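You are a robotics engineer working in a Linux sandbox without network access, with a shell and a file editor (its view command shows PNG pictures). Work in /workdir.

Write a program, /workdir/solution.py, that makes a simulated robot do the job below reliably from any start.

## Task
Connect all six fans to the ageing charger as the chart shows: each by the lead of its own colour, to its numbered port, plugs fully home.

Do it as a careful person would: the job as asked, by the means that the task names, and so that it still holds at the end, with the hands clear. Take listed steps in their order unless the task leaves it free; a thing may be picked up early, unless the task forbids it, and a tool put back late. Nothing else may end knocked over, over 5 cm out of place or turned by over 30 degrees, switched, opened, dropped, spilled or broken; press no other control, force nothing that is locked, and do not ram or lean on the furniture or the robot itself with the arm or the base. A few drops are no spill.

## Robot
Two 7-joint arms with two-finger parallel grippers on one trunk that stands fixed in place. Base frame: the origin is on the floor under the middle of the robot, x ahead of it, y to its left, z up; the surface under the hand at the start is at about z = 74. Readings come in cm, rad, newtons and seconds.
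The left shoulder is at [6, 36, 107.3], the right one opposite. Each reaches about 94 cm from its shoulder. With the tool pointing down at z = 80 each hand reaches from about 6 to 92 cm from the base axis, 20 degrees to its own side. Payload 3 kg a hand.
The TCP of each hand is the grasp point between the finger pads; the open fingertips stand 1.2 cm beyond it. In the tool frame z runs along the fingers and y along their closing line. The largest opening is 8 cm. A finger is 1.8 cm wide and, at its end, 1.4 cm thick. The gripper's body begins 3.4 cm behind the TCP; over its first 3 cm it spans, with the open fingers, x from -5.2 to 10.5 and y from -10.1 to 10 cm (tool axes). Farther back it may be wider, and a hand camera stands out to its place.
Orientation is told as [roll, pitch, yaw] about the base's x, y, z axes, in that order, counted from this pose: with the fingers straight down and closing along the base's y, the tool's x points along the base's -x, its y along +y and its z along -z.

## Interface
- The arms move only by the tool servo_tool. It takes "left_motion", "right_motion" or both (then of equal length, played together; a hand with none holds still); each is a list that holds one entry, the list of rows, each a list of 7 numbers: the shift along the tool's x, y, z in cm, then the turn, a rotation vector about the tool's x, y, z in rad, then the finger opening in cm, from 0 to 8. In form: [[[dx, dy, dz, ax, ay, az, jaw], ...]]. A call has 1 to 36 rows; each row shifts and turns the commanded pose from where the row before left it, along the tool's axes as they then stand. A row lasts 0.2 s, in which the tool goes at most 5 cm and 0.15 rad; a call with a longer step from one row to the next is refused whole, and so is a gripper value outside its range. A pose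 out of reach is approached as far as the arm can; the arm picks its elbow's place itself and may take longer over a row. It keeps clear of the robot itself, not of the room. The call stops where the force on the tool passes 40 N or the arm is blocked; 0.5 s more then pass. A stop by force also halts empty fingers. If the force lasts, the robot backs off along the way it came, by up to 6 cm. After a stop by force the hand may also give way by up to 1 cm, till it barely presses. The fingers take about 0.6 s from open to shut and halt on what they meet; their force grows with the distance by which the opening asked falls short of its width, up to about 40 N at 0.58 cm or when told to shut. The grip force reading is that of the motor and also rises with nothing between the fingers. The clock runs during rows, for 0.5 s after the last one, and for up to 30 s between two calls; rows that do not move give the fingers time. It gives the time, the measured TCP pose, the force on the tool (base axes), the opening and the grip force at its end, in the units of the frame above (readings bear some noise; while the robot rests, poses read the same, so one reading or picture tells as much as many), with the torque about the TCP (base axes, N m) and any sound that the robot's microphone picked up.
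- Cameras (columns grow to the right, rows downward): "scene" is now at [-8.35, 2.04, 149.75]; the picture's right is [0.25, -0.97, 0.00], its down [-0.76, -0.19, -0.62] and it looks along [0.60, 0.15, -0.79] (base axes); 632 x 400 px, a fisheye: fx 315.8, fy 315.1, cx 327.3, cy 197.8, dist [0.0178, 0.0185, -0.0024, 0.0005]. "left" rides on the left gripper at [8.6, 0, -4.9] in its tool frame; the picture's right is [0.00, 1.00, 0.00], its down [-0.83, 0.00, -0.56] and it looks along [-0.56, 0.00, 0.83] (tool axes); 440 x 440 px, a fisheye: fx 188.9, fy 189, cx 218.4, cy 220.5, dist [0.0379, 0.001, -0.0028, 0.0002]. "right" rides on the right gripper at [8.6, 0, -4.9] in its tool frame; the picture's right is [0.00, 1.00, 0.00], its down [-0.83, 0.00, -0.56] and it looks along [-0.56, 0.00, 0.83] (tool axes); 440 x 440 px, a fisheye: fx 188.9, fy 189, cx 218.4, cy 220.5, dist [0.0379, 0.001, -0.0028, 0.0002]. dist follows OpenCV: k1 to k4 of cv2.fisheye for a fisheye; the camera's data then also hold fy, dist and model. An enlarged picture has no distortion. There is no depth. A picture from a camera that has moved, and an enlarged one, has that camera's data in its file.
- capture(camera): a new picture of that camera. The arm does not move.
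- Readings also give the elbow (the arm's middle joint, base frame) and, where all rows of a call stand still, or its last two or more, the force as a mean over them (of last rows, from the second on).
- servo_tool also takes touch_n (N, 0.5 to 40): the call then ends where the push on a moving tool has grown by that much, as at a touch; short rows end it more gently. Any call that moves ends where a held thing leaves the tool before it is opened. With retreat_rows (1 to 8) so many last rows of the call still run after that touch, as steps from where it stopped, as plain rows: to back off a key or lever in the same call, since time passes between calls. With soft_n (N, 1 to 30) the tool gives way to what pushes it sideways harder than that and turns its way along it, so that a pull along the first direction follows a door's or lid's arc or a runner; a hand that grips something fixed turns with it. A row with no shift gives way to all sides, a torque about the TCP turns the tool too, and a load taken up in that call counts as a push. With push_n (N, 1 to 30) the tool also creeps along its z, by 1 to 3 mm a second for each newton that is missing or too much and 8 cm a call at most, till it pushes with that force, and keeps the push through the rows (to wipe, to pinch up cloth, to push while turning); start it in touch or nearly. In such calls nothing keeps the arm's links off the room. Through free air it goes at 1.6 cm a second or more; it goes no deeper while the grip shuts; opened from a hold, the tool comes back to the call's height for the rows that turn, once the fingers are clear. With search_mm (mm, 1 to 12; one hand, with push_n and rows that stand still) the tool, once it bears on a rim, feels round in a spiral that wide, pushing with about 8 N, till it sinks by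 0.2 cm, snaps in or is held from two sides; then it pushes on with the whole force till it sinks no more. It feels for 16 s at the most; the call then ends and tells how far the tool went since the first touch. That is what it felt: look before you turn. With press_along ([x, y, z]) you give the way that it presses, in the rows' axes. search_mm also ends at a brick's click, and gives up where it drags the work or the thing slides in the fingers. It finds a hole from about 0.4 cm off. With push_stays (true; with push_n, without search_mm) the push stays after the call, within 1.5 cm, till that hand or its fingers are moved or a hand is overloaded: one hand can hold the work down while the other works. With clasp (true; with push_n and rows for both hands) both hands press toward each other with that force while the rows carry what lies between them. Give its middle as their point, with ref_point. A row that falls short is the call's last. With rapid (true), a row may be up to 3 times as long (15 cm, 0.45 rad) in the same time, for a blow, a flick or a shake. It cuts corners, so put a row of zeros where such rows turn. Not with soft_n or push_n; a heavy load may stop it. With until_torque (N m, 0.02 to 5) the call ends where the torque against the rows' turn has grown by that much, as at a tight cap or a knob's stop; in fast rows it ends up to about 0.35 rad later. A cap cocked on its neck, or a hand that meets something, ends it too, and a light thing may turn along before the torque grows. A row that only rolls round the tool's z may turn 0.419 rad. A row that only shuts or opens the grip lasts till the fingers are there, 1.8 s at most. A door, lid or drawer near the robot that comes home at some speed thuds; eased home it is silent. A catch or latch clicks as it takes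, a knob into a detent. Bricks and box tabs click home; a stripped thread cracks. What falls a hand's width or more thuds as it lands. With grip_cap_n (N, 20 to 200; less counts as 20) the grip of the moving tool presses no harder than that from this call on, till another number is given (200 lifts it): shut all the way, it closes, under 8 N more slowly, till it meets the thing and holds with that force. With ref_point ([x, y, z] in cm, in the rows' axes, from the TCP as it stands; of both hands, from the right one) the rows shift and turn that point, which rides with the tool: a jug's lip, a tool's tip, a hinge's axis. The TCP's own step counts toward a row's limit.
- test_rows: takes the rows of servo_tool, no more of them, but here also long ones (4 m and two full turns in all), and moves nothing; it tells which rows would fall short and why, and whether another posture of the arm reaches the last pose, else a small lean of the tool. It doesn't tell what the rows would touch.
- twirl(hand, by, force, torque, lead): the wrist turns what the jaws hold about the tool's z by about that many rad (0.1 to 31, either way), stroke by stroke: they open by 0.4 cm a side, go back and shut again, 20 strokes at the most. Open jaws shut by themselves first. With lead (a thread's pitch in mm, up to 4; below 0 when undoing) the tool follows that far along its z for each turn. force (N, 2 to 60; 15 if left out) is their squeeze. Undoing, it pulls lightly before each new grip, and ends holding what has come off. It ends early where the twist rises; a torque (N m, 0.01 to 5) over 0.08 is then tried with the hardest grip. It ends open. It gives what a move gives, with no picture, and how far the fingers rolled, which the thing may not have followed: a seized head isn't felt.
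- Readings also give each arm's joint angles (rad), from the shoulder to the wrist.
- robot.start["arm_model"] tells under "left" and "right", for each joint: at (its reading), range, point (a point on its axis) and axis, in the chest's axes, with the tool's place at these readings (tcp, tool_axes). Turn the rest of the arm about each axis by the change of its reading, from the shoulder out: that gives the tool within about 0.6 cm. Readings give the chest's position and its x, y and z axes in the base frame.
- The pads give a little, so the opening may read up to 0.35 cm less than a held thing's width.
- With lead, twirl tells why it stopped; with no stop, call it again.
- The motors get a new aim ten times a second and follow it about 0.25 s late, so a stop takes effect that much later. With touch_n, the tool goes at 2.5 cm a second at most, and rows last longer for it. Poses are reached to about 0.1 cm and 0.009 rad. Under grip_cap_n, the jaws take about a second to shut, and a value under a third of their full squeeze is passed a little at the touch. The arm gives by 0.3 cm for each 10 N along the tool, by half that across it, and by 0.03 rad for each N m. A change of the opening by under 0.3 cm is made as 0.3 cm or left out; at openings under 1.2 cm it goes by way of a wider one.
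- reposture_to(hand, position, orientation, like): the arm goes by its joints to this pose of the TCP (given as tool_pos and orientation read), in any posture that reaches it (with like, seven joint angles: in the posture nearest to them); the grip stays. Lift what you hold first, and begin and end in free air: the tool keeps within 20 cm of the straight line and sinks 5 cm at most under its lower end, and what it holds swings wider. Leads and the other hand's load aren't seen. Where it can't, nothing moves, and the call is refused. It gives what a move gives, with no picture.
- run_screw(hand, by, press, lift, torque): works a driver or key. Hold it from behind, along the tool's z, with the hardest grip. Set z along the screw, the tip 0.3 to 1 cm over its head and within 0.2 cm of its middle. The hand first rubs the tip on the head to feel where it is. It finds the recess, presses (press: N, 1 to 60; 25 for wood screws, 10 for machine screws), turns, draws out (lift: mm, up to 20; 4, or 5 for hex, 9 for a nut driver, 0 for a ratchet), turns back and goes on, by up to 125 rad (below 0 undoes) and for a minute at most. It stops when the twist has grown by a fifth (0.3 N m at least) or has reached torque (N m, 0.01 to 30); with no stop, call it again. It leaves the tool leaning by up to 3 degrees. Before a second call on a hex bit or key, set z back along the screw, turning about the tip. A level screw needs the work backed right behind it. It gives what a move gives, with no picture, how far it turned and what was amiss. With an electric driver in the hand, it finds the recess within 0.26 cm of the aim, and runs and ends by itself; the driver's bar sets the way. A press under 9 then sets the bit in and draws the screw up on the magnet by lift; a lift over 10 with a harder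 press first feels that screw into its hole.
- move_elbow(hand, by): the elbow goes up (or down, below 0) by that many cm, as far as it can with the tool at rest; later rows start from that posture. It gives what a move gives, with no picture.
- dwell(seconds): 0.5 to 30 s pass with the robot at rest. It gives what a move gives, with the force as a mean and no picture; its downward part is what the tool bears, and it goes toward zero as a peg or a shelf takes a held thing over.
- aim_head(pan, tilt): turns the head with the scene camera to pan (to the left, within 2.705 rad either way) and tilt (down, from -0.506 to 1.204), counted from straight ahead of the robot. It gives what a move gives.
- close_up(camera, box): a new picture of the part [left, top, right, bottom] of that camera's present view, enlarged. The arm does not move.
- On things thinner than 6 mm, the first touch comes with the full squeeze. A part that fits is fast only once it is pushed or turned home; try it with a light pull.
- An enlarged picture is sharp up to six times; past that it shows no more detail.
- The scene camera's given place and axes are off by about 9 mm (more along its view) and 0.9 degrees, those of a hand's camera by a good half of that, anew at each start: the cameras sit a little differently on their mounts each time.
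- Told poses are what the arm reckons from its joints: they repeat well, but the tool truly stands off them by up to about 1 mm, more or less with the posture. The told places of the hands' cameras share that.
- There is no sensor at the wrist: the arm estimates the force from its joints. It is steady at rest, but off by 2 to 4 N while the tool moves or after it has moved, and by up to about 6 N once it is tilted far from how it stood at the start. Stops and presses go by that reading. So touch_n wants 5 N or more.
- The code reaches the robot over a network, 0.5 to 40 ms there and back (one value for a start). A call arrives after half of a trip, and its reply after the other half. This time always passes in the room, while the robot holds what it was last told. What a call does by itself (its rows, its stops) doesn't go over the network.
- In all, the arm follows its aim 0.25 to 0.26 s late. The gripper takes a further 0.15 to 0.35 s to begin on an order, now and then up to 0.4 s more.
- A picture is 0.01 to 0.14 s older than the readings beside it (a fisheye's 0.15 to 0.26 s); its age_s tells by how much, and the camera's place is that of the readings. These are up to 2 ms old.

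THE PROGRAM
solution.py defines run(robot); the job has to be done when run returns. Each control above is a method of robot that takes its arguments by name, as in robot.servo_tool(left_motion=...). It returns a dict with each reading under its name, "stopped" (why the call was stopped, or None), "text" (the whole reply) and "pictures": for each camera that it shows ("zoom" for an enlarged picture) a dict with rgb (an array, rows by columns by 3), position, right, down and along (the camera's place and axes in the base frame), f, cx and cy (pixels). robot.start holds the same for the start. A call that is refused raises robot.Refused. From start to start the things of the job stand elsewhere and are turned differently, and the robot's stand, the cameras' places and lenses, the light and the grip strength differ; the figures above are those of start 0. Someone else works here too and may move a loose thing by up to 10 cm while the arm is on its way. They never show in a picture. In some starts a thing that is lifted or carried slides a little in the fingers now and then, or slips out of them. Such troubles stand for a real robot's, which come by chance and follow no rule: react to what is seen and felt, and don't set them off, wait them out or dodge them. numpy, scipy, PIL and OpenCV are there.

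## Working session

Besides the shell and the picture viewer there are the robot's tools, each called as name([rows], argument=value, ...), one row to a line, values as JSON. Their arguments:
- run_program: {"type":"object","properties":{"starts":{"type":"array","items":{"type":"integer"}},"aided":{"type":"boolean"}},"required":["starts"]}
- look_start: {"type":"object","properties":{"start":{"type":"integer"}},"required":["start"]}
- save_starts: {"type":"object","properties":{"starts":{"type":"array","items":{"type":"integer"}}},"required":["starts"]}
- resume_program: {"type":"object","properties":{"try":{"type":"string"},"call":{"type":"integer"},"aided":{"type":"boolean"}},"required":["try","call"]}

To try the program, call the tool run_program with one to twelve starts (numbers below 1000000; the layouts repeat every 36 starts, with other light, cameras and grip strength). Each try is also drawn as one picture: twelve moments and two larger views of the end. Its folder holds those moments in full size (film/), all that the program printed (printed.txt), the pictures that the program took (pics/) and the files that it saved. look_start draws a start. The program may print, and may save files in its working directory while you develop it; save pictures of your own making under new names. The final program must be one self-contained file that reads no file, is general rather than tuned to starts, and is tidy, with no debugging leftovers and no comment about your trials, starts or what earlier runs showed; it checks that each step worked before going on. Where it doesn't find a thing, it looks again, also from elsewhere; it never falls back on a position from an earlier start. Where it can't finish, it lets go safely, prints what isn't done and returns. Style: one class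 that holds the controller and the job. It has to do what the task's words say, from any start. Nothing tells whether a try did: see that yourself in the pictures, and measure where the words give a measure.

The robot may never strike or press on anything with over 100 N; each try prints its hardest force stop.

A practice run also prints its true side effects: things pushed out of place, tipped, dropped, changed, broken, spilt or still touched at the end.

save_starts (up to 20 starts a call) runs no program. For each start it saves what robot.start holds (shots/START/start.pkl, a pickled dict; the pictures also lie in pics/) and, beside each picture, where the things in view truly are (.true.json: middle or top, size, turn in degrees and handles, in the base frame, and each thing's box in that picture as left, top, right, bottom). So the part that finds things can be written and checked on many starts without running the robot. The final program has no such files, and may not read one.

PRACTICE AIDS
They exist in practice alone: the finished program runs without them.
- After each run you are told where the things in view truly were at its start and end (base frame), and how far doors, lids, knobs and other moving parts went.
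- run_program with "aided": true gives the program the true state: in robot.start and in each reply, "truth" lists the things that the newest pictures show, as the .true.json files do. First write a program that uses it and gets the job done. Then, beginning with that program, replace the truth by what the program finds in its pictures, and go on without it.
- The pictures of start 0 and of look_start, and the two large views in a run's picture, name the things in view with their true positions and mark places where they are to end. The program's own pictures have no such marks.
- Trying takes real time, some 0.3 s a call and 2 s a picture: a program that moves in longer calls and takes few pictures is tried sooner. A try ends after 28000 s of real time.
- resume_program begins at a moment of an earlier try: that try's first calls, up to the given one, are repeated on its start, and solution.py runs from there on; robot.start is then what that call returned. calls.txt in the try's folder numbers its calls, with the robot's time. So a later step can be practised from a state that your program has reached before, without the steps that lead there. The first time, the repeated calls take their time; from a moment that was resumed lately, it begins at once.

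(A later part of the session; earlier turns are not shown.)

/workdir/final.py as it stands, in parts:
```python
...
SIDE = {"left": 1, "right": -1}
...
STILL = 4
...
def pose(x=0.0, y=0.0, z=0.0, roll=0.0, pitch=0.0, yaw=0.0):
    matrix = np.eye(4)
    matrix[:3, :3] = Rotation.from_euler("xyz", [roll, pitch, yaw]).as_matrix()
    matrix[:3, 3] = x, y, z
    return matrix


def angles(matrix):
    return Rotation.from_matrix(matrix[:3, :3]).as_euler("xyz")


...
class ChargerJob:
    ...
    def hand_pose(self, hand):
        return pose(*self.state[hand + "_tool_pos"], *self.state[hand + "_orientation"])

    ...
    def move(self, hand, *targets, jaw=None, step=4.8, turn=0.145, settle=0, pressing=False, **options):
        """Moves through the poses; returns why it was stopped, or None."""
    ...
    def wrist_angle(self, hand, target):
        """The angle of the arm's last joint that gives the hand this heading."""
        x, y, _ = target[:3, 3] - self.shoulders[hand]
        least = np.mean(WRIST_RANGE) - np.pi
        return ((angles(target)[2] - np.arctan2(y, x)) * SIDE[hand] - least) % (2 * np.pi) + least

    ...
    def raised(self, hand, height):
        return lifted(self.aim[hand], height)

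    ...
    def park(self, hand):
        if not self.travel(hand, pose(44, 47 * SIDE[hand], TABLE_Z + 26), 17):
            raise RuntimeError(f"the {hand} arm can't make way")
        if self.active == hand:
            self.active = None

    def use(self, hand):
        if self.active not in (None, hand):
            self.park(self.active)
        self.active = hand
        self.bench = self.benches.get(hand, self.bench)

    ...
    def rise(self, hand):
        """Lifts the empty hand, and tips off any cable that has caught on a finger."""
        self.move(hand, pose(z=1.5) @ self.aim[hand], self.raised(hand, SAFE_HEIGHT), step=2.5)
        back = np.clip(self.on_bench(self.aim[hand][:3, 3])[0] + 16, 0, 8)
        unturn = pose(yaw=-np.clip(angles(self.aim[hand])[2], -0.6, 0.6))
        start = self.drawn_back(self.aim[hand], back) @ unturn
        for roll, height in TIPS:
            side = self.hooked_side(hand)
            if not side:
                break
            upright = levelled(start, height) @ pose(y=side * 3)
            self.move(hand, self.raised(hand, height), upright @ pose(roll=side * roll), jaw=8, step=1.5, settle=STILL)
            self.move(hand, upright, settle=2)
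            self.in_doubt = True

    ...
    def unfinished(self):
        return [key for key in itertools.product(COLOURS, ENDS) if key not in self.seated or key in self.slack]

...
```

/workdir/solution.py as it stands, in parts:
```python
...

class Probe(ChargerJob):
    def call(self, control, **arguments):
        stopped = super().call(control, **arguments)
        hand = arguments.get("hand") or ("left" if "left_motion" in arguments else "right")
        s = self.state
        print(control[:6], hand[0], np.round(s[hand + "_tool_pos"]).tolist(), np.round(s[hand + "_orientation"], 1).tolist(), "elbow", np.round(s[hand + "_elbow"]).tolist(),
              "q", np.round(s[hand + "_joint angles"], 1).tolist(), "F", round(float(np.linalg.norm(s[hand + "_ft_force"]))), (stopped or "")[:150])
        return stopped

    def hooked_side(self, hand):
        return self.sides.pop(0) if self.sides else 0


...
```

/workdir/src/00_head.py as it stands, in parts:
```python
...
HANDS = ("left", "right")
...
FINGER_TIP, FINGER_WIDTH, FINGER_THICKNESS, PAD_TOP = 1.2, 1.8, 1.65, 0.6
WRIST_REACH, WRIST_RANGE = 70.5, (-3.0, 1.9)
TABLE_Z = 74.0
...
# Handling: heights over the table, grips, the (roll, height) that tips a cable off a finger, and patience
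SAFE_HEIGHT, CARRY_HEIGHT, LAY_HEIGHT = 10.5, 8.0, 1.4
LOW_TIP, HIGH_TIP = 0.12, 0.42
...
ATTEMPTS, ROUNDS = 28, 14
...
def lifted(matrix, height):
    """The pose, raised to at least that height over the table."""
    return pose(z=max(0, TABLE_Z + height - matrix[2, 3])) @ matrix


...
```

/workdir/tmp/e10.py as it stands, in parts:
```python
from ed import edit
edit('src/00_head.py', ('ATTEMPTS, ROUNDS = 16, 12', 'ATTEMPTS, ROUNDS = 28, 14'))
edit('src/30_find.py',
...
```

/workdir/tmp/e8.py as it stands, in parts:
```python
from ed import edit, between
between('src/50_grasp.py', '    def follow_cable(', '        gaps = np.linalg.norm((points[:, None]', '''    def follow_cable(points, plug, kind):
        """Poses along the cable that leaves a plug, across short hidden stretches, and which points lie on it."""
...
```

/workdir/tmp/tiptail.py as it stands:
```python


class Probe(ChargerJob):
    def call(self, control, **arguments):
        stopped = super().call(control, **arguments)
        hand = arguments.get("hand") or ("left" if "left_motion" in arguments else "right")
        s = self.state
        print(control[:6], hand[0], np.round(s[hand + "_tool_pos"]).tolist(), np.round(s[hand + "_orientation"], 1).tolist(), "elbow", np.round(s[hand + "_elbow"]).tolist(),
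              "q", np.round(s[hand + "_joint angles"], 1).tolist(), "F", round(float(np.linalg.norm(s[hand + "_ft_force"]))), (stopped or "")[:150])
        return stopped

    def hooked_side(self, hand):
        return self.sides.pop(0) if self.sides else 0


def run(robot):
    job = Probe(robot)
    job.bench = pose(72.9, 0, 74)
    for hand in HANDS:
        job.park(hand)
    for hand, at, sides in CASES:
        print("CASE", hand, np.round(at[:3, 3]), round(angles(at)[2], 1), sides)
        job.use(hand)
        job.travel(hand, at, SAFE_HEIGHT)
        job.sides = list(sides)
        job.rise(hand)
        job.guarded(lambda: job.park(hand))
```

run_program(starts=[3704], aided=true)

```text
start 3704: the program ran to its end; ended at 42 s after 15 calls; force stops 0; side effects: none; picture: runs/087_start3704/film.png
truly, at the start (base frame, cm): blue charge lead middle [52.0, 31.4, 74.2]; blue wide plug middle [65.8, 29.4, 74.4], turned -90.0 degrees; blue narrow plug middle [65.8, 33.4, 74.4], turned -90.0 degrees; yellow charge lead middle [50.9, 10.4, 74.2]; yellow wide plug middle [64.1, 14.8, 74.4], turned -63.0 degrees; yellow narrow plug middle [62.3, 18.4, 74.4], turned -63.0 degrees; green charge lead middle [49.7, -2.2, 74.3]; green wide plug middle [62.5, 3.0, 74.4], turned -64.0 degrees; green narrow plug middle [60.6, 6.4, 74.4], turned -59.0 degrees; purple charge lead middle [50.2, -6.1, 74.4]; purple wide plug middle [64.2, -3.7, 74.4], turned -90.0 degrees; purple narrow plug middle [63.7, -7.7, 74.4], turned -86.0 degrees; white charge lead middle [49.8, -11.8, 74.3]; white wide plug middle [63.7, -12.0, 74.4], turned -100.0 degrees; white narrow plug middle [63.1, -16.0, 74.4], turned -100.0 degrees; pink charge lead middle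 [47.3, -26.4, 74.2]
truly, at the end (base frame, cm): blue charge lead middle [52.0, 31.4, 74.2]; blue wide plug middle [65.8, 29.4, 74.4], turned -90.0 degrees; blue narrow plug middle [65.8, 33.4, 74.4], turned -90.0 degrees; yellow charge lead middle [50.9, 10.4, 74.2]; yellow wide plug middle [64.1, 14.8, 74.4], turned -63.0 degrees; yellow narrow plug middle [62.3, 18.4, 74.4], turned -63.0 degrees; green charge lead middle [49.7, -2.2, 74.3]; green wide plug middle [62.5, 3.0, 74.4], turned -64.0 degrees; green narrow plug middle [60.6, 6.4, 74.4], turned -59.0 degrees; purple charge lead middle [50.2, -6.1, 74.4]; purple wide plug middle [64.2, -3.7, 74.4], turned -90.0 degrees; purple narrow plug middle [63.7, -7.7, 74.4], turned -86.0 degrees; white charge lead middle [49.8, -11.8, 74.3]; white wide plug middle [63.7, -12.0, 74.4], turned -100.0 degrees; white narrow plug middle [63.1, -16.0, 74.4], turned -100.0 degrees; pink charge lead middle [47.3, -26.4, 74.2]
servo_ l [44.0, 47.0, 100.0] [0.0, 0.0, 0.0] elbow [2.0, 37.0, 140.0] q [-0.1, -0.4, -0.2, 2.7, -0.1, 0.9, -0.2] F 2 
servo_ r [44.0, -47.0, 100.0] [0.0, 0.0, -0.0] elbow [2.0, -38.0, 140.0] q [-0.1, -0.4, -0.2, 2.7, -0.1, 0.9, -0.2] F 1 
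CASE right [ 54. -19.  84.] 2.4 (1, -1, -1, -1)
servo_ r [54.0, -19.0, 84.0] [0.0, -0.0, 2.4] elbow [22.0, -31.0, 135.0] q [0.3, 0.3, 0.0, 2.4, 0.0, 0.5, -2.1] F 1 
servo_ r [54.0, -19.0, 85.0] [0.0, -0.0, 2.4] elbow [22.0, -31.0, 135.0] q [0.3, 0.3, 0.0, 2.4, 0.0, 0.5, -2.1] F 1 
servo_ r [51.0, -20.0, 85.0] [0.8, 0.0, 1.8] elbow [29.0, -27.0, 129.0] q [0.4, 0.6, -0.1, 1.8, 0.1, 1.5, -1.5] F 1 
servo_ r [51.0, -20.0, 85.0] [-0.0, -0.0, 1.8] elbow [20.0, -31.0, 136.0] q [0.4, 0.2, -0.1, 2.5, 0.0, 0.5, -1.5] F 1 
servo_ r [57.0, -19.0, 87.0] [-1.1, -0.0, 1.8] elbow [26.0, -55.0, 126.0] q [-1.1, 0.9, 1.2, 2.5, -2.9, 0.8, 0.6] F 3 
servo_ r [57.0, -19.0, 87.0] [0.0, -0.0, 1.8] elbow [28.0, -49.0, 128.0] q [-0.8, 0.8, 1.2, 2.2, -0.9, 0.9, -0.9] F 1 
servo_ r [57.0, -19.0, 88.0] [-1.1, -0.0, 1.8] elbow [25.0, -55.0, 126.0] q [-1.1, 0.9, 1.2, 2.5, -2.9, 0.8, 0.6] F 4 stopped in row 11 (right hand): the arm was blocked (forearm on something outside); the commanded pose is now the measured one
move_e r [57.0, -19.0, 88.0] [-1.1, -0.0, 1.8] elbow [25.0, -55.0, 126.0] q [-1.1, 0.9, 1.2, 2.5, -2.9, 0.8, 0.6] F 4 
servo_ r [57.0, -19.0, 88.0] [0.0, 0.0, 1.8] elbow [27.0, -49.0, 129.0] q [-0.9, 0.7, 1.2, 2.2, -0.9, 0.9, -0.9] F 2 
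servo_ r [57.0, -19.0, 91.0] [-1.1, 0.0, 1.8] elbow [23.0, -55.0, 128.0] q [-1.1, 0.8, 1.3, 2.5, -2.9, 0.8, 0.6] F 4 stopped in row 12 (right hand): the arm was blocked (forearm on something outside); the commanded pose is now the measured one
move_e r [57.0, -19.0, 91.0] [-1.1, 0.0, 1.8] elbow [23.0, -52.0, 130.0] q [-1.1, 0.7, 1.3, 2.5, -2.9, 0.8, 0.7] F 4 
servo_ r [57.0, -19.0, 91.0] [-0.0, 0.0, 1.8] elbow [25.0, -47.0, 131.0] q [-0.9, 0.6, 1.3, 2.2, -0.8, 0.9, -0.9] F 1 
servo_ r [44.0, -47.0, 100.0] [-0.0, 0.0, -0.0] elbow [-1.0, -52.0, 135.0] q [-2.4, 0.7, 2.1, 2.6, -0.7, 1.0, 0.2] F 1
```

```bash
cd /workdir; diff -r src tmp/src_v17 && echo src_same; grep -n "def rise" -A 18 src/50_grasp.py; grep -n "def travel" -A 32 src/10_arms.py; grep -n "def guarded" -A 28 src/70_job.py; cat devtail.py | head -60
python3 - <<'E'
import re
def sub(f,a,b):
    t=open(f).read(); assert t.count(a)==1,(f,a); open(f,'w').write(t.replace(a,b))
sub('src/50_grasp.py','''        """Lifts the empty hand, and tips off any cable that has caught on a finger."""''','''        """Lifts the empty hand, and tips off any cable that has caught on a finger.

        It tips across the line of the arm, since a lean toward the shoulder would flip the wrist and swing the elbow out.
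        """''')
sub('src/50_grasp.py','''        unturn = pose(yaw=-np.clip(angles(self.aim[hand])[2], -0.6, 0.6))
''','''        wrist = self.wrist_angle(hand, self.aim[hand])
        unturn = pose(yaw=(np.clip(wrist, -0.3, 0.3) - wrist) * SIDE[hand])
''')
sub('src/50_grasp.py','''            self.move(hand, self.raised(hand, height), upright @ pose(roll=side * roll), jaw=8, step=1.5, settle=STILL)
''','''            turned = pose(*self.raised(hand, height)[:3, 3], yaw=angles(upright)[2])
            self.move(hand, turned, upright @ pose(roll=side * roll), jaw=8, step=1.5, settle=STILL)
''')
E
python3 mkfinal.py
(cat final.py tmp/tiptail.py; cat <<'E'
CASES = [("right", pose(54.1,-19.3,84.4,yaw=2.4), (1,-1,-1,-1)),
         ("right", pose(69,4,84.4), (1,1,1,1)),
         ("right", pose(69,4,84.4), (-1,-1,-1,-1)),
         ("right", pose(48,-32,84.4,yaw=1.0), (-1,-1,-1,-1)),
         ("right", pose(48,-32,84.4,yaw=-1.0), (1,1,1,1)),
         ("left", pose(48,10,84.4,yaw=-2.0), (1,1,1,1)),
         ("left", pose(48,10,84.4,yaw=1.0), (-1,-1,-1,-1))]
E
) > solution.py
```

```text
src_same
265:    def rise(self, hand):
266-        """Lifts the empty hand, and tips off any cable that has caught on a finger."""
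267-        self.move(hand, pose(z=1.5) @ self.aim[hand], self.raised(hand, SAFE_HEIGHT), step=2.5)
268-        back = np.clip(self.on_bench(self.aim[hand][:3, 3])[0] + 16, 0, 8)
269-        unturn = pose(yaw=-np.clip(angles(self.aim[hand])[2], -0.6, 0.6))
270-        start = self.drawn_back(self.aim[hand], back) @ unturn
271-        for roll, height in TIPS:
272-            side = self.hooked_side(hand)
273-            if not side:
274-                break
275-            upright = levelled(start, height) @ pose(y=side * 3)
276-            self.move(hand, self.raised(hand, height), upright @ pose(roll=side * roll), jaw=8, step=1.5, settle=STILL)
277-            self.move(hand, upright, settle=2)
278-            self.in_doubt = True
279-
280-    def let_go(self, hand):
281-        self.ease_open(hand, self.state[hand + "_grip_width"] + 0.92)
282-        self.rise(hand)
283-
125:    def travel(self, hand, target, height):
126-        """Rises and goes through free air to a pose, in a new posture if need be; returns whether it got near."""
127-        def near():
128-            off = inverse(target) @ self.hand_pose(hand)
129-            return np.linalg.norm(off[:3, 3]) < 8 and np.linalg.norm(angles(off)) < 0.3
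130-
131-        stopped = self.move(hand, self.raised(hand, height), target, settle=STILL)
132-        if stopped and "limit" in stopped:
133-            raise RuntimeError(f"the {hand} hand met something")
134-        if not near():
135-            target = lifted(target, 20)
136-            self.move(hand, self.raised(hand, 20))
137-            with contextlib.suppress(self.robot.Refused):
138-                self.call("reposture_to", hand=hand, position=target[:3, 3].tolist(),
139-                          orientation=angles(target).tolist(), like=self.posture[hand])
140-                self.aim[hand] = self.hand_pose(hand)
141-        self.aim[hand] = pose(*(self.hand_pose(hand) - self.aim[hand])[:3, 3] / 2) @ self.aim[hand]
142-        return near()
143-
144-    def park(self, hand):
145-        if not self.travel(hand, pose(44, 47 * SIDE[hand], TABLE_Z + 26), 17):
146-            raise RuntimeError(f"the {hand} arm can't make way")
147-        if self.active == hand:
148-            self.active = None
149-
150-    def use(self, hand):
151-        if self.active not in (None, hand):
152-            self.park(self.active)
153-        self.active = hand
154-        self.bench = self.benches.get(hand, self.bench)
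155-
156-    # ---------------------------------------------------------------- cameras
157-
120:    def guarded(self, step):
121-        """Runs a step of the job; if that breaks off, the hand at work lets go safely."""
122-        try:
123-            return step()
124-        except Exception as trouble:
125-            self.note("TROUBLE", __import__("traceback").format_exc())
126-            print(f"A step broke off: {trouble!r}")
127-            with contextlib.suppress(Exception):
128-                self.put_down(self.active)
129-            return False
130-
131-    def run(self):
132-        if any(self.guarded(self.survey) for _ in range(3)):
133-            for _ in range(ROUNDS):
134-                if any(self.attempts[key] < ATTEMPTS for key in self.unfinished()):
135-                    self.guarded(self.work)
136-        if self.active:
137-            self.guarded(functools.partial(self.park, self.active))
138-        for colour, kind in self.unfinished():
139-            print(f"Not done: the {colour} lead is not fully home in {'the charger' if kind == 'wide' else 'its fan'}.")
140-        if not self.unfinished():
141-            print("All six fans are connected as the chart shows.")


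import pickle, time, zlib, base64, copy
np.set_printoptions(precision=3, suppress=True, linewidth=200)


class Dev(ChargerJob):
    def __init__(self, robot):
        super().__init__(robot)
        self.calls = 0
        self.begin(robot)

    def begin(self, robot):
        self.robot, self.state = robot, robot.start
        self.log, self.snaps, self.tag = [], {}, ""
        self.out = open("notes.txt", "w")

    @classmethod
    def resumed(cls, robot, blob):
        job = cls.__new__(cls)
        job.__dict__.update(pickle.loads(zlib.decompress(base64.b64decode(blob))))
        job.begin(robot)
        return job

    def snap(self):
        data = {k: v for k, v in self.__dict__.items() if k not in ("robot", "note", "out", "log", "snaps", "state", "survey")}
        data["lens"] = {h: dict(l, rgb=np.zeros_like(l["rgb"])) for h, l in self.lens.items()}
        self.snaps[self.calls] = base64.b64encode(zlib.compress(pickle.dumps(data))).decode()

    def call(self, control, **arguments):
        self.calls += 1
        stopped = super().call(control, **arguments)
        if self.state.get("heard") and "snap" not in str(self.state["heard"]):
            self.note("heard", self.state["heard"])
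        if stopped:
            self.note("stopped", stopped[:18], "LIMIT" if "limit" in stopped else "touch" if "as much" in stopped else stopped[18:150], arguments.get("touch_n"))
            if "blocked" in stopped and self.active:
                self.note("joints", self.state[self.active + "_joint angles"], self.state[self.active + "_elbow"])
        return stopped

    def note(self, *items):
        if items[0] == "keep":
            return self.log[-1].update(items[1])
        if items[0] == "=====":
            self.tag = " ".join(items[1])
            items += (self.state["left_elbow"][2], self.state["right_elbow"][2])
            self.snap()
        self.out.write(" ".join(map(str, [f"{self.state['t']:.0f} #{self.calls}", *[round(float(i), 3) if isinstance(i, (float, np.floating)) else i for i in items]])) + '\n')
        self.out.flush()

    def as_view(self, camera, picture):
        view = super().as_view(camera, picture)
        self.calls += 1
        self.log.append(dict(view, tag=self.tag, bench=self.bench, t=self.state["t"], call=self.calls, width=self.state.get(camera + "_grip_width")))
        return view

    def dump(self):
        data = {k: v for k, v in self.__dict__.items() if k not in ("robot", "note", "out")}
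        pickle.dump(data, open("log.pkl", "wb"))
const INTER_AREA
const TM_CCORR
const INTER_LINEAR
const TCP
const MORPH_CLOSE
1515 lines; longest 122 ; over 130: 0
```

run_program(starts=[3704], aided=true)

```text
start 3704: the program ran to its end; ended at 230 s after 79 calls; force stops 0; side effects: none; picture: runs/088_start3704/film.png
truly, at the start (base frame, cm): blue charge lead middle [52.0, 31.4, 74.2]; blue wide plug middle [65.8, 29.4, 74.4], turned -90.0 degrees; blue narrow plug middle [65.8, 33.4, 74.4], turned -90.0 degrees; yellow charge lead middle [50.9, 10.4, 74.2]; yellow wide plug middle [64.1, 14.8, 74.4], turned -63.0 degrees; yellow narrow plug middle [62.3, 18.4, 74.4], turned -63.0 degrees; green charge lead middle [49.7, -2.2, 74.3]; green wide plug middle [62.5, 3.0, 74.4], turned -64.0 degrees; green narrow plug middle [60.6, 6.4, 74.4], turned -59.0 degrees; purple charge lead middle [50.2, -6.1, 74.4]; purple wide plug middle [64.2, -3.7, 74.4], turned -90.0 degrees; purple narrow plug middle [63.7, -7.7, 74.4], turned -86.0 degrees; white charge lead middle [49.8, -11.8, 74.3]; white wide plug middle [63.7, -12.0, 74.4], turned -100.0 degrees; white narrow plug middle [63.1, -16.0, 74.4], turned -100.0 degrees; pink charge lead middle [47.3, -26.4, 74.2]
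truly, at the end (base frame, cm): blue charge lead middle [52.0, 31.4, 74.2]; blue wide plug middle [65.8, 29.4, 74.4], turned -90.0 degrees; blue narrow plug middle [65.8, 33.4, 74.4], turned -90.0 degrees; yellow charge lead middle [50.9, 10.4, 74.2]; yellow wide plug middle [64.1, 14.8, 74.4], turned -63.0 degrees; yellow narrow plug middle [62.3, 18.4, 74.4], turned -63.0 degrees; green charge lead middle [49.7, -2.2, 74.3]; green wide plug middle [62.5, 3.0, 74.4], turned -64.0 degrees; green narrow plug middle [60.6, 6.4, 74.4], turned -59.0 degrees; purple charge lead middle [50.2, -6.1, 74.4]; purple wide plug middle [64.2, -3.7, 74.4], turned -90.0 degrees; purple narrow plug middle [63.7, -7.7, 74.4], turned -86.0 degrees; white charge lead middle [49.8, -11.8, 74.3]; white wide plug middle [63.7, -12.0, 74.4], turned -100.0 degrees; white narrow plug middle [63.1, -16.0, 74.4], turned -100.0 degrees; pink charge lead middle [47.3, -26.4, 74.2]
 0.5, -1.4] F 2 
servo_ l [48.0, 10.0, 84.0] [0.0, -0.0, -2.0] elbow [20.0, 29.0, 136.0] q [0.4, 0.3, 0.1, 2.4, -0.1, 0.5, -1.4] F 1 
servo_ l [50.0, 12.0, 85.0] [0.8, 0.0, -0.9] elbow [17.0, 21.0, 134.0] q [1.2, 0.4, -0.5, 2.4, -1.2, 0.7, 0.9] F 4 
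servo_ l [50.0, 12.0, 85.0] [0.0, 0.0, -0.9] elbow [20.0, 28.0, 136.0] q [0.6, 0.3, -0.1, 2.4, 0.0, 0.5, -0.4] F 2 
servo_ l [50.0, 12.0, 87.0] [1.1, 0.0, -0.9] elbow [17.0, 20.0, 134.0] q [1.1, 0.4, -0.3, 2.3, -1.3, 1.0, 1.0] F 3 
servo_ l [50.0, 12.0, 87.0] [0.0, 0.0, -0.9] elbow [19.0, 29.0, 136.0] q [0.5, 0.2, -0.0, 2.4, 0.0, 0.5, -0.4] F 1 
servo_ l [50.0, 12.0, 88.0] [1.3, 0.0, -0.9] elbow [16.0, 18.0, 133.0] q [1.2, 0.4, -0.3, 2.3, -1.4, 1.2, 1.1] F 4 
servo_ l [50.0, 12.0, 88.0] [0.0, 0.0, -0.9] elbow [18.0, 29.0, 137.0] q [0.6, 0.2, -0.1, 2.4, 0.0, 0.6, -0.4] F 1 
servo_ l [50.0, 12.0, 91.0] [1.3, 0.0, -0.9] elbow [17.0, 22.0, 134.0] q [1.0, 0.3, -0.1, 2.3, -1.4, 1.3, 1.1] F 4 
servo_ l [50.0, 12.0, 91.0] [-0.0, -0.0, -0.9] elbow [16.0, 30.0, 138.0] q [0.5, 0.1, -0.0, 2.4, 0.0, 0.6, -0.4] F 1 
servo_ l [44.0, 47.0, 100.0] [-0.0, -0.0, -0.0] elbow [1.0, 40.0, 139.0] q [0.1, -0.4, -0.4, 2.7, -0.2, 0.9, -0.1] F 2 
CASE left [48. 10. 84.] 1.0 (-1, -1, -1, -1)
servo_ l [48.0, 10.0, 84.0] [0.0, 0.0, 1.0] elbow [20.0, 28.0, 136.0] q [0.5, 0.3, 0.1, 2.4, -0.0, 0.5, 1.6] F 1 
servo_ l [48.0, 10.0, 84.0] [0.0, 0.0, 1.0] elbow [20.0, 28.0, 136.0] q [0.5, 0.3, 0.1, 2.4, -0.0, 0.5, 1.6] F 2 
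servo_ l [47.0, 7.0, 85.0] [-0.8, -0.0, -0.3] elbow [26.0, 37.0, 133.0] q [-0.4, 0.4, 0.8, 2.4, 1.0, 0.6, -0.8] F 3 
servo_ l [47.0, 7.0, 85.0] [0.0, 0.0, -0.3] elbow [20.0, 28.0, 136.0] q [0.4, 0.3, 0.2, 2.4, -0.1, 0.5, 0.4] F 1 
servo_ l [47.0, 7.0, 87.0] [-1.1, 0.0, -0.3] elbow [26.0, 37.0, 133.0] q [-0.3, 0.4, 0.6, 2.3, 1.2, 0.9, -1.0] F 3 
servo_ l [47.0, 7.0, 87.0] [0.0, 0.0, -0.3] elbow [19.0, 29.0, 136.0] q [0.4, 0.2, 0.2, 2.4, -0.1, 0.5, 0.4] F 2 
servo_ l [47.0, 7.0, 88.0] [-1.3, 0.0, -0.2] elbow [27.0, 37.0, 132.0] q [-0.3, 0.5, 0.5, 2.3, 1.3, 1.1, -1.1] F 3 
servo_ l [47.0, 7.0, 88.0] [-0.0, 0.0, -0.3] elbow [18.0, 29.0, 137.0] q [0.4, 0.2, 0.2, 2.4, -0.1, 0.6, 0.4] F 2 
servo_ l [47.0, 7.0, 91.0] [-1.3, 0.0, -0.3] elbow [24.0, 35.0, 134.0] q [-0.1, 0.4, 0.3, 2.3, 1.4, 1.2, -1.1] F 4 
servo_ l [47.0, 7.0, 91.0] [-0.0, 0.0, -0.3] elbow [16.0, 30.0, 138.0] q [0.4, 0.1, 0.3, 2.4, -0.0, 0.6, 0.4] F 2 
servo_ l [44.0, 47.0, 100.0] [0.0, -0.0, -0.0] elbow [2.0, 37.0, 140.0] q [-0.1, -0.4, -0.2, 2.7, -0.1, 0.9, -0.2] F 2
```

```bash
cd /workdir; cut -c1-190 runs/088_start3704/printed.txt | head -62
```

```text
servo_ l [44.0, 47.0, 100.0] [0.0, 0.0, 0.0] elbow [2.0, 37.0, 140.0] q [-0.1, -0.4, -0.2, 2.7, -0.1, 0.9, -0.2] F 2 
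servo_ r [44.0, -47.0, 100.0] [0.0, 0.0, -0.0] elbow [2.0, -38.0, 140.0] q [-0.1, -0.4, -0.2, 2.7, -0.1, 0.9, -0.2] F 1 
CASE right [ 54. -19.  84.] 2.4 (1, -1, -1, -1)
servo_ r [54.0, -19.0, 84.0] [0.0, -0.0, 2.4] elbow [22.0, -31.0, 135.0] q [0.3, 0.3, 0.0, 2.4, 0.0, 0.5, -2.1] F 1 
servo_ r [54.0, -19.0, 85.0] [0.0, -0.0, 2.4] elbow [22.0, -31.0, 135.0] q [0.3, 0.3, 0.0, 2.4, 0.0, 0.5, -2.1] F 1 
servo_ r [52.0, -17.0, 85.0] [0.8, 0.0, 0.6] elbow [27.0, -32.0, 132.0] q [0.2, 0.4, -0.1, 2.1, 0.8, 1.2, -1.0] F 1 
servo_ r [52.0, -17.0, 85.0] [0.0, 0.0, 0.6] elbow [20.0, -28.0, 136.0] q [0.6, 0.3, -0.2, 2.4, 0.1, 0.5, -0.3] F 1 
servo_ r [56.0, -22.0, 87.0] [-1.1, 0.0, 0.6] elbow [17.0, -18.0, 132.0] q [1.3, 0.5, -0.8, 2.3, -1.2, 0.8, 1.0] F 4 
servo_ r [56.0, -22.0, 87.0] [0.0, 0.0, 0.6] elbow [21.0, -30.0, 136.0] q [0.5, 0.3, -0.2, 2.3, 0.1, 0.6, -0.4] F 1 
servo_ r [56.0, -22.0, 88.0] [-1.3, -0.0, 0.6] elbow [17.0, -17.0, 131.0] q [1.3, 0.5, -0.7, 2.3, -1.3, 1.1, 1.1] F 5 
servo_ r [56.0, -22.0, 88.0] [0.0, -0.0, 0.6] elbow [20.0, -30.0, 136.0] q [0.5, 0.2, -0.2, 2.3, 0.1, 0.6, -0.4] F 2 
servo_ r [56.0, -22.0, 91.0] [-1.3, 0.0, 0.6] elbow [18.0, -21.0, 134.0] q [1.1, 0.4, -0.5, 2.3, -1.3, 1.2, 1.0] F 3 
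servo_ r [56.0, -22.0, 91.0] [0.0, -0.0, 0.6] elbow [18.0, -31.0, 137.0] q [0.5, 0.2, -0.3, 2.3, 0.1, 0.7, -0.4] F 1 
servo_ r [44.0, -47.0, 100.0] [-0.0, -0.0, 0.0] elbow [1.0, -41.0, 139.0] q [0.2, -0.4, -0.5, 2.6, -0.3, 0.9, -0.1] F 1 
CASE right [69.  4. 84.] 0.0 (1, 1, 1, 1)
servo_ r [69.0, 4.0, 84.0] [-0.0, 0.0, 0.0] elbow [30.0, -19.0, 121.0] q [0.6, 0.9, -0.1, 1.3, 0.1, 1.0, 0.5] F 2 
servo_ r [69.0, 4.0, 85.0] [-0.0, 0.0, 0.0] elbow [30.0, -19.0, 121.0] q [0.6, 0.9, -0.1, 1.3, 0.1, 1.0, 0.5] F 1 
servo_ r [60.0, 7.0, 85.0] [0.8, 0.0, 0.3] elbow [32.0, -29.0, 125.0] q [0.1, 0.8, 0.5, 1.8, 0.8, 0.7, -0.4] F 2 
servo_ r [60.0, 7.0, 85.0] [-0.0, 0.0, 0.3] elbow [26.0, -19.0, 126.0] q [0.7, 0.7, -0.1, 1.6, 0.1, 0.8, 0.4] F 1 
servo_ r [60.0, 7.0, 87.0] [1.1, 0.0, 0.3] elbow [34.0, -32.0, 124.0] q [-0.0, 0.8, 0.6, 1.7, 1.0, 0.8, -0.7] F 1 
servo_ r [60.0, 7.0, 87.0] [0.0, 0.0, 0.3] elbow [26.0, -19.0, 127.0] q [0.7, 0.7, -0.0, 1.6, 0.0, 0.8, 0.4] F 1 
servo_ r [60.0, 7.0, 88.0] [1.3, 0.0, 0.3] elbow [35.0, -34.0, 122.0] q [-0.1, 0.9, 0.6, 1.7, 1.1, 0.9, -0.8] F 1 
servo_ r [60.0, 7.0, 88.0] [-0.0, -0.0, 0.3] elbow [26.0, -20.0, 128.0] q [0.7, 0.7, -0.1, 1.6, 0.0, 0.9, 0.4] F 1 
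servo_ r [60.0, 7.0, 91.0] [1.3, 0.0, 0.3] elbow [33.0, -33.0, 125.0] q [-0.0, 0.8, 0.6, 1.7, 1.2, 1.0, -0.8] F 2 
servo_ r [60.0, 7.0, 91.0] [0.0, 0.0, 0.3] elbow [25.0, -20.0, 129.0] q [0.7, 0.6, -0.0, 1.6, 0.0, 0.9, 0.4] F 1 
servo_ r [44.0, -47.0, 100.0] [0.0, 0.0, 0.0] elbow [1.0, -41.0, 139.0] q [0.2, -0.4, -0.5, 2.6, -0.2, 0.9, -0.1] F 1 
CASE right [69.  4. 84.] 0.0 (-1, -1, -1, -1)
servo_ r [69.0, 4.0, 84.0] [-0.0, 0.0, 0.0] elbow [30.0, -19.0, 121.0] q [0.6, 0.9, -0.1, 1.3, 0.1, 1.0, 0.5] F 1 
servo_ r [69.0, 4.0, 85.0] [-0.0, 0.0, 0.0] elbow [30.0, -19.0, 121.0] q [0.6, 0.9, -0.1, 1.3, 0.1, 1.0, 0.5] F 2 
servo_ r [62.0, 1.0, 85.0] [-0.8, -0.0, 0.3] elbow [24.0, -12.0, 120.0] q [1.0, 0.9, -0.4, 1.3, -0.4, 1.3, 0.7] F 1 
servo_ r [62.0, 1.0, 85.0] [-0.0, 0.0, 0.3] elbow [27.0, -21.0, 128.0] q [0.7, 0.6, -0.1, 1.7, 0.1, 0.8, 0.3] F 2 
servo_ r [62.0, 1.0, 87.0] [-1.1, 0.0, 0.3] elbow [23.0, -10.0, 116.0] q [1.1, 1.1, -0.4, 1.1, -0.5, 1.6, 0.7] F 4 
servo_ r [62.0, 1.0, 87.0] [-0.0, 0.0, 0.3] elbow [26.0, -22.0, 128.0] q [0.6, 0.6, -0.1, 1.7, 0.0, 0.8, 0.3] F 1 
servo_ r [62.0, 1.0, 88.0] [-1.3, 0.0, 0.3] elbow [23.0, -9.0, 112.0] q [1.1, 1.2, -0.5, 1.0, -0.6, 1.8, 0.6] F 3 
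servo_ r [62.0, 1.0, 88.0] [-0.0, 0.0, 0.3] elbow [26.0, -22.0, 129.0] q [0.6, 0.6, -0.1, 1.7, 0.0, 0.8, 0.3] F 1 
servo_ r [62.0, 1.0, 91.0] [-1.3, 0.0, 0.3] elbow [23.0, -9.0, 114.0] q [1.1, 1.1, -0.4, 1.0, -0.7, 1.8, 0.6] F 3 
servo_ r [62.0, 1.0, 91.0] [-0.0, 0.0, 0.3] elbow [25.0, -22.0, 130.0] q [0.6, 0.5, -0.1, 1.7, 0.0, 0.9, 0.3] F 1 
servo_ r [44.0, -47.0, 100.0] [-0.0, 0.0, 0.0] elbow [1.0, -41.0, 139.0] q [0.2, -0.4, -0.5, 2.6, -0.2, 0.9, -0.1] F 1 
CASE right [ 48. -32.  84.] 1.0 (-1, -1, -1, -1)
servo_ r [48.0, -32.0, 84.0] [0.0, -0.0, 1.0] elbow [18.0, -33.0, 138.0] q [0.5, 0.1, -0.4, 2.7, 0.1, 0.4, -1.0] F 1 
servo_ r [48.0, -32.0, 84.0] [0.0, -0.0, 1.0] elbow [17.0, -33.0, 138.0] q [0.5, 0.1, -0.4, 2.7, 0.1, 0.4, -1.0] F 1 
servo_ r [49.0, -35.0, 85.0] [-0.8, 0.0, 0.4] elbow [18.0, -27.0, 136.0] q [1.1, 0.3, -0.8, 2.6, -1.2, 0.6, 1.0] F 2 
servo_ r [49.0, -35.0, 85.0] [-0.0, 0.0, 0.4] elbow [18.0, -34.0, 138.0] q [0.5, 0.1, -0.5, 2.6, 0.1, 0.4, -0.5] F 1 
servo_ r [49.0, -35.0, 87.0] [-1.1, 0.0, 0.4] elbow [19.0, -27.0, 136.0] q [0.9, 0.3, -0.5, 2.5, -1.3, 1.0, 1.1] F 4 
servo_ r [49.0, -35.0, 87.0] [0.0, -0.0, 0.4] elbow [16.0, -35.0, 138.0] q [0.5, 0.1, -0.5, 2.6, 0.1, 0.5, -0.4] F 1 
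servo_ r [49.0, -35.0, 88.0] [-1.3, 0.0, 0.4] elbow [20.0, -25.0, 135.0] q [0.9, 0.3, -0.4, 2.5, -1.4, 1.2, 1.2] F 4 
servo_ r [49.0, -35.0, 88.0] [0.0, 0.0, 0.4] elbow [15.0, -35.0, 139.0] q [0.5, 0.0, -0.5, 2.6, 0.0, 0.5, -0.4] F 1 
servo_ r [49.0, -35.0, 91.0] [-1.3, -0.0, 0.4] elbow [19.0, -29.0, 137.0] q [0.6, 0.2, -0.2, 2.5, -1.4, 1.3, 1.2] F 3 
servo_ r [49.0, -35.0, 91.0] [0.0, 0.0, 0.4] elbow [12.0, -37.0, 139.0] q [0.4, -0.1, -0.4, 2.6, -0.0, 0.6, -0.3] F 0 
servo_ r [44.0, -47.0, 100.0] [0.0, 0.0, 0.0] elbow [1.0, -42.0, 139.0] q [0.3, -0.4, -0.5, 2.6, -0.3, 0.9, -0.1] F 1 
CASE right [ 48. -32.  84.] -1.0 (1, 1, 1, 1)
servo_ r [48.0, -32.0, 84.0] [0.0, 0.0, -1.0] elbow [18.0, -34.0, 138.0] q [0.4, 0.1, -0.3, 2.7, 0.1, 0.4, 1.0] F 2 
servo_ r [48.0, -32.0, 85.0] [0.0, 0.0, -1.0] elbow [17.0, -34.0, 138.0] q [0.4, 0.1, -0.3, 2.7, 0.1, 0.4, 1.0] F 1 
servo_ r [49.0, -29.0, 85.0] [0.8, 0.0, -0.2] elbow [20.0, -36.0, 137.0] q [-0.0, 0.2, -0.0, 2.6, 1.4, 0.8, -1.0] F 1 
servo_ r [49.0, -29.0, 85.0] [0.0, 0.0, -0.2] elbow [17.0, -33.0, 138.0] q [0.3, 0.1, -0.2, 2.6, 0.0, 0.4, 0.3] F 2 
servo_ r [49.0, -29.0, 87.0] [1.1, -0.0, -0.2] elbow [21.0, -37.0, 136.0] q [0.1, 0.2, -0.2, 2.5, 1.4, 1.2, -1.2] F 2 
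servo_ r [49.0, -29.0, 87.0] [0.0, 0.0, -0.2] elbow [16.0, -34.0, 138.0] q [0.4, 0.1, -0.2, 2.6, 0.0, 0.5, 0.3] F 1 
servo_ r [49.0, -29.0, 88.0] [1.3, -0.0, -0.2] elbow [23.0, -38.0, 135.0] q [0.0, 0.3, -0.3, 2.5, 1.5, 1.4, -1.2] F 1 
servo_ r [49.0, -29.0, 88.0] [-0.0, -0.0, -0.2] elbow [15.0, -34.0, 139.0] q [0.3, 0.0, -0.2, 2.6, 0.0, 0.5, 0.4] F 1 
servo_ r [49.0, -29.0, 91.0] [1.3, -0.0, -0.2] elbow [21.0, -36.0, 136.0] q [0.3, 0.2, -0.5, 2.5, 1.5, 1.4, -1.2] F 2 
servo_ r [49.0, -29.0, 91.0] [-0.0, -0.0, -0.2] elbow [12.0, -35.0, 139.0] q [0.4, -0.1, -0.2, 2.6, -0.0, 0.6, 0.4] F 3 
servo_ r [44.0, -47.0, 100.0] [0.0, 0.0, -0.0] elbow [1.0, -41.0, 139.0] q [0.2, -0.4, -0.5, 2.6, -0.2, 0.9, -0.1] F 2 
```

```bash
cd /workdir; python3 - <<'E'
def sub(f,a,b):
    t=open(f).read(); assert t.count(a)==1,(f,a); open(f,'w').write(t.replace(a,b))
sub('src/50_grasp.py','''        It tips across the line of the arm, since a lean toward the shoulder would flip the wrist and swing the elbow out.
''','''        It tips across the line of the arm: a lean toward the shoulder would flip the wrist and swing the elbow out.
''')
sub('src/10_arms.py','''    def travel(self, hand, target, height):
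''','''    def reposture(self, hand, target):
        """Rises and goes by the joints to a pose high over the table, in a posture like the arm's first one."""
        self.move(hand, self.raised(hand, REPOSTURE_HEIGHT))
        with contextlib.suppress(self.robot.Refused):
            self.call("reposture_to", hand=hand, position=target[:3, 3].tolist(),
                      orientation=angles(target).tolist(), like=self.posture[hand])
            self.aim[hand] = self.hand_pose(hand)

    def travel(self, hand, target, height):
''')
sub('src/10_arms.py','''        stopped = self.move(hand, self.raised(hand, height), target, settle=STILL)
''','''        if abs(self.state[hand + "_joint angles"][2]) > UPPER_ARM_TWIST:
            self.reposture(hand, self.raised(hand, REPOSTURE_HEIGHT))
        stopped = self.move(hand, self.raised(hand, height), target, settle=STILL)
''')
t=open('src/10_arms.py').read()
a=t.index('            target = lifted(target, 20)\n'); b=t.index('        self.aim[hand] = pose(*(self.hand_pose(hand) - self.aim[hand])[:3, 3] / 2)')
print(t[a:b])
t=t[:a]+'            target = lifted(target, REPOSTURE_HEIGHT)\n            self.reposture(hand, target)\n'+t[b:]
open('src/10_arms.py','w').write(t)
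sub('src/00_head.py','WRIST_REACH, WRIST_RANGE = 70.5, (-3.0, 1.9)','WRIST_REACH, WRIST_RANGE, UPPER_ARM_TWIST = 70.5, (-3.0, 1.9), 1.1')
sub('src/00_head.py','SAFE_HEIGHT, CARRY_HEIGHT, LAY_HEIGHT = 10.5, 8.0, 1.4','REPOSTURE_HEIGHT, SAFE_HEIGHT, CARRY_HEIGHT, LAY_HEIGHT = 20.0, 10.5, 8.0, 1.4')
sub('src/70_job.py','''            print(f"A step broke off: {trouble!r}")
''','''            print(f"A step broke off: {trouble!r}")
            self.in_doubt = True
''')
sub('src/70_job.py','''if that breaks off, the hand at work lets go safely."""''','''if that breaks off, the hand at work lets go safely and the ports are in doubt."""''')
sub('src/70_job.py','''                if any(self.attempts[key] < ATTEMPTS for key in self.unfinished()):''','''                if self.in_doubt or any(self.attempts[key] < ATTEMPTS for key in self.unfinished()):''')
E
python3 mkfinal.py; diff tmp/final_v17.py final.py
(cat final.py; sed 's/^def run(robot):/def run_cases(robot):/' tmp/tiptail.py; cat <<'E'


def run(robot):
    job = Probe(robot)
    job.bench = pose(72.9, 0, 74)
    for hand in HANDS:
        job.park(hand)
    job.use("right")
    at = pose(57, -19, 87, yaw=1.8)
    job.travel("right", at, SAFE_HEIGHT)
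    job.move("right", at @ pose(roll=-1.0), step=1.5, settle=4)
    job.move("right", at, settle=2)
    print("TWISTED NOW")
    job.travel("right", pose(60, -5, 86), SAFE_HEIGHT)
    job.park("right")
E
) > solution.py
```

```text
            target = lifted(target, 20)
            self.move(hand, self.raised(hand, 20))
            with contextlib.suppress(self.robot.Refused):
                self.call("reposture_to", hand=hand, position=target[:3, 3].tolist(),
                          orientation=angles(target).tolist(), like=self.posture[hand])
                self.aim[hand] = self.hand_pose(hand)

const MORPH_CLOSE
const INTER_LINEAR
const TM_CCORR
const TCP
const INTER_AREA
1522 lines; longest 120 ; over 130: 0
23c23
< WRIST_REACH, WRIST_RANGE = 70.5, (-3.0, 1.9)
---
> WRIST_REACH, WRIST_RANGE, UPPER_ARM_TWIST = 70.5, (-3.0, 1.9), 1.1
56c56
< SAFE_HEIGHT, CARRY_HEIGHT, LAY_HEIGHT = 10.5, 8.0, 1.4
---
> REPOSTURE_HEIGHT, SAFE_HEIGHT, CARRY_HEIGHT, LAY_HEIGHT = 20.0, 10.5, 8.0, 1.4
220a221,228
>     def reposture(self, hand, target):
>         """Rises and goes by the joints to a pose high over the table, in a posture like the arm's first one."""
>         self.move(hand, self.raised(hand, REPOSTURE_HEIGHT))
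>         with contextlib.suppress(self.robot.Refused):
>             self.call("reposture_to", hand=hand, position=target[:3, 3].tolist(),
>                       orientation=angles(target).tolist(), like=self.posture[hand])
>             self.aim[hand] = self.hand_pose(hand)
> 
226a235,236
>         if abs(self.state[hand + "_joint angles"][2]) > UPPER_ARM_TWIST:
>             self.reposture(hand, self.raised(hand, REPOSTURE_HEIGHT))
231,236c241,242
<             target = lifted(target, 20)
<             self.move(hand, self.raised(hand, 20))
<             with contextlib.suppress(self.robot.Refused):
<                 self.call("reposture_to", hand=hand, position=target[:3, 3].tolist(),
<                           orientation=angles(target).tolist(), like=self.posture[hand])
<                 self.aim[hand] = self.hand_pose(hand)
---
>             target = lifted(target, REPOSTURE_HEIGHT)
>             self.reposture(hand, target)
1086c1092,1095
<         """Lifts the empty hand, and tips off any cable that has caught on a finger."""
---
>         """Lifts the empty hand, and tips off any cable that has caught on a finger.
> 
>         It tips across the line of the arm: a lean toward the shoulder would flip the wrist and swing the elbow out.
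>         """
1089c1098,1099
<         unturn = pose(yaw=-np.clip(angles(self.aim[hand])[2], -0.6, 0.6))
---
>         wrist = self.wrist_angle(hand, self.aim[hand])
>         unturn = pose(yaw=(np.clip(wrist, -0.3, 0.3) - wrist) * SIDE[hand])
1096c1106,1107
<             self.move(hand, self.raised(hand, height), upright @ pose(roll=side * roll), jaw=8, step=1.5, settle=STILL)
---
>             turned = pose(*self.raised(hand, height)[:3, 3], yaw=angles(upright)[2])
>             self.move(hand, turned, upright @ pose(roll=side * roll), jaw=8, step=1.5, settle=STILL)
1486c1497
<         """Runs a step of the job; if that breaks off, the hand at work lets go safely."""
---
>         """Runs a step of the job; if that breaks off, the hand at work lets go safely and the ports are in doubt."""
1490a1502
>             self.in_doubt = True
1498c1510
<                 if any(self.attempts[key] < ATTEMPTS for key in self.unfinished()):
---
>                 if self.in_doubt or any(self.attempts[key] < ATTEMPTS for key in self.unfinished()):
```

run_program(starts=[3704], aided=true)

```text
start 3704: the program ran to its end; ended at 27 s after 9 calls; force stops 0; side effects: none; picture: runs/089_start3704/film.png
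truly, at the start (base frame, cm): blue charge lead middle [52.0, 31.4, 74.2]; blue wide plug middle [65.8, 29.4, 74.4], turned -90.0 degrees; blue narrow plug middle [65.8, 33.4, 74.4], turned -90.0 degrees; yellow charge lead middle [50.9, 10.4, 74.2]; yellow wide plug middle [64.1, 14.8, 74.4], turned -63.0 degrees; yellow narrow plug middle [62.3, 18.4, 74.4], turned -63.0 degrees; green charge lead middle [49.7, -2.2, 74.3]; green wide plug middle [62.5, 3.0, 74.4], turned -64.0 degrees; green narrow plug middle [60.6, 6.4, 74.4], turned -59.0 degrees; purple charge lead middle [50.2, -6.1, 74.4]; purple wide plug middle [64.2, -3.7, 74.4], turned -90.0 degrees; purple narrow plug middle [63.7, -7.7, 74.4], turned -86.0 degrees; white charge lead middle [49.8, -11.8, 74.3]; white wide plug middle [63.7, -12.0, 74.4], turned -100.0 degrees; white narrow plug middle [63.1, -16.0, 74.4], turned -100.0 degrees; pink charge lead middle [47.3, -26.4, 74.2]
truly, at the end (base frame, cm): blue charge lead middle [52.0, 31.4, 74.2]; blue wide plug middle [65.8, 29.4, 74.4], turned -90.0 degrees; blue narrow plug middle [65.8, 33.4, 74.4], turned -90.0 degrees; yellow charge lead middle [50.9, 10.4, 74.2]; yellow wide plug middle [64.1, 14.8, 74.4], turned -63.0 degrees; yellow narrow plug middle [62.3, 18.4, 74.4], turned -63.0 degrees; green charge lead middle [49.7, -2.2, 74.3]; green wide plug middle [62.5, 3.0, 74.4], turned -64.0 degrees; green narrow plug middle [60.6, 6.4, 74.4], turned -59.0 degrees; purple charge lead middle [50.2, -6.1, 74.4]; purple wide plug middle [64.2, -3.7, 74.4], turned -90.0 degrees; purple narrow plug middle [63.7, -7.7, 74.4], turned -86.0 degrees; white charge lead middle [49.8, -11.8, 74.3]; white wide plug middle [63.7, -12.0,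 74.4], turned -100.0 degrees; white narrow plug middle [63.1, -16.0, 74.4], turned -100.0 degrees; pink charge lead middle [47.3, -26.4, 74.2]
servo_ l [44.0, 47.0, 100.0] [0.0, 0.0, 0.0] elbow [2.0, 37.0, 140.0] q [-0.1, -0.4, -0.2, 2.7, -0.1, 0.9, -0.2] F 2 
servo_ r [44.0, -47.0, 100.0] [0.0, 0.0, -0.0] elbow [2.0, -38.0, 140.0] q [-0.1, -0.4, -0.2, 2.7, -0.1, 0.9, -0.2] F 1 
servo_ r [57.0, -19.0, 87.0] [0.0, -0.0, 1.8] elbow [22.0, -31.0, 135.0] q [0.3, 0.3, 0.0, 2.3, -0.0, 0.6, -1.5] F 2 
servo_ r [57.0, -19.0, 87.0] [-1.0, -0.0, 1.8] elbow [25.0, -55.0, 126.0] q [-1.1, 0.9, 1.2, 2.5, -2.8, 0.8, 0.5] F 3 
servo_ r [57.0, -19.0, 87.0] [-0.0, -0.0, 1.8] elbow [28.0, -49.0, 128.0] q [-0.9, 0.8, 1.2, 2.2, -1.0, 0.9, -0.8] F 1 
TWISTED NOW
servo_ r [57.0, -19.0, 94.0] [-0.0, -0.0, 1.8] elbow [24.0, -50.0, 131.0] q [-1.0, 0.7, 1.4, 2.2, -0.8, 1.0, -0.9] F 3 
repost r [57.0, -19.0, 94.0] [-0.0, -0.0, 1.8] elbow [24.0, -49.0, 131.0] q [-1.0, 0.7, 1.4, 2.2, -0.8, 1.0, -0.9] F 1 
servo_ r [60.0, -5.0, 86.0] [-0.0, 0.0, -0.0] elbow [32.0, -36.0, 128.0] q [-0.2, 0.7, 0.8, 1.9, -0.7, 0.8, 1.0] F 0 
servo_ r [44.0, -47.0, 100.0] [-0.0, 0.0, -0.0] elbow [5.0, -25.0, 138.0] q [-1.0, -0.5, 0.7, 2.6, 0.4, 0.9, -0.6] F 2
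```

```bash
cd /workdir; cp tmp/src_v17/10_arms.py src/10_arms.py; python3 - <<'E'
def sub(f,a,b):
    t=open(f).read(); assert t.count(a)==1,(f,a); open(f,'w').write(t.replace(a,b))
sub('src/10_arms.py','''        stopped = self.move(hand, self.raised(hand, height), target, settle=STILL)
''','''        if abs(self.state[hand + "_joint angles"][2]) > UPPER_ARM_TWIST:
            self.call("move_elbow", hand=hand, by=20)
        stopped = self.move(hand, self.raised(hand, height), target, settle=STILL)
''')
sub('src/00_head.py','REPOSTURE_HEIGHT, SAFE_HEIGHT, CARRY_HEIGHT, LAY_HEIGHT = 20.0, 10.5, 8.0, 1.4','SAFE_HEIGHT, CARRY_HEIGHT, LAY_HEIGHT = 10.5, 8.0, 1.4')
sub('src/00_head.py','(-3.0, 1.9), 1.1','(-3.0, 1.9), 1.0')
E
python3 mkfinal.py >/dev/null; python3 - <<'E'
t=open('solution.py').read()
tail=t[t.index('class Probe'):]
tail=tail.replace('''    job.park("right")
''','''    job.park("right")
    job.travel("right", pose(68, 3, 88), SAFE_HEIGHT)
    job.park("right")
''')
open('solution.py','w').write(open('final.py').read()+'\n\n'+tail)
E
```

```text
(no output)
```

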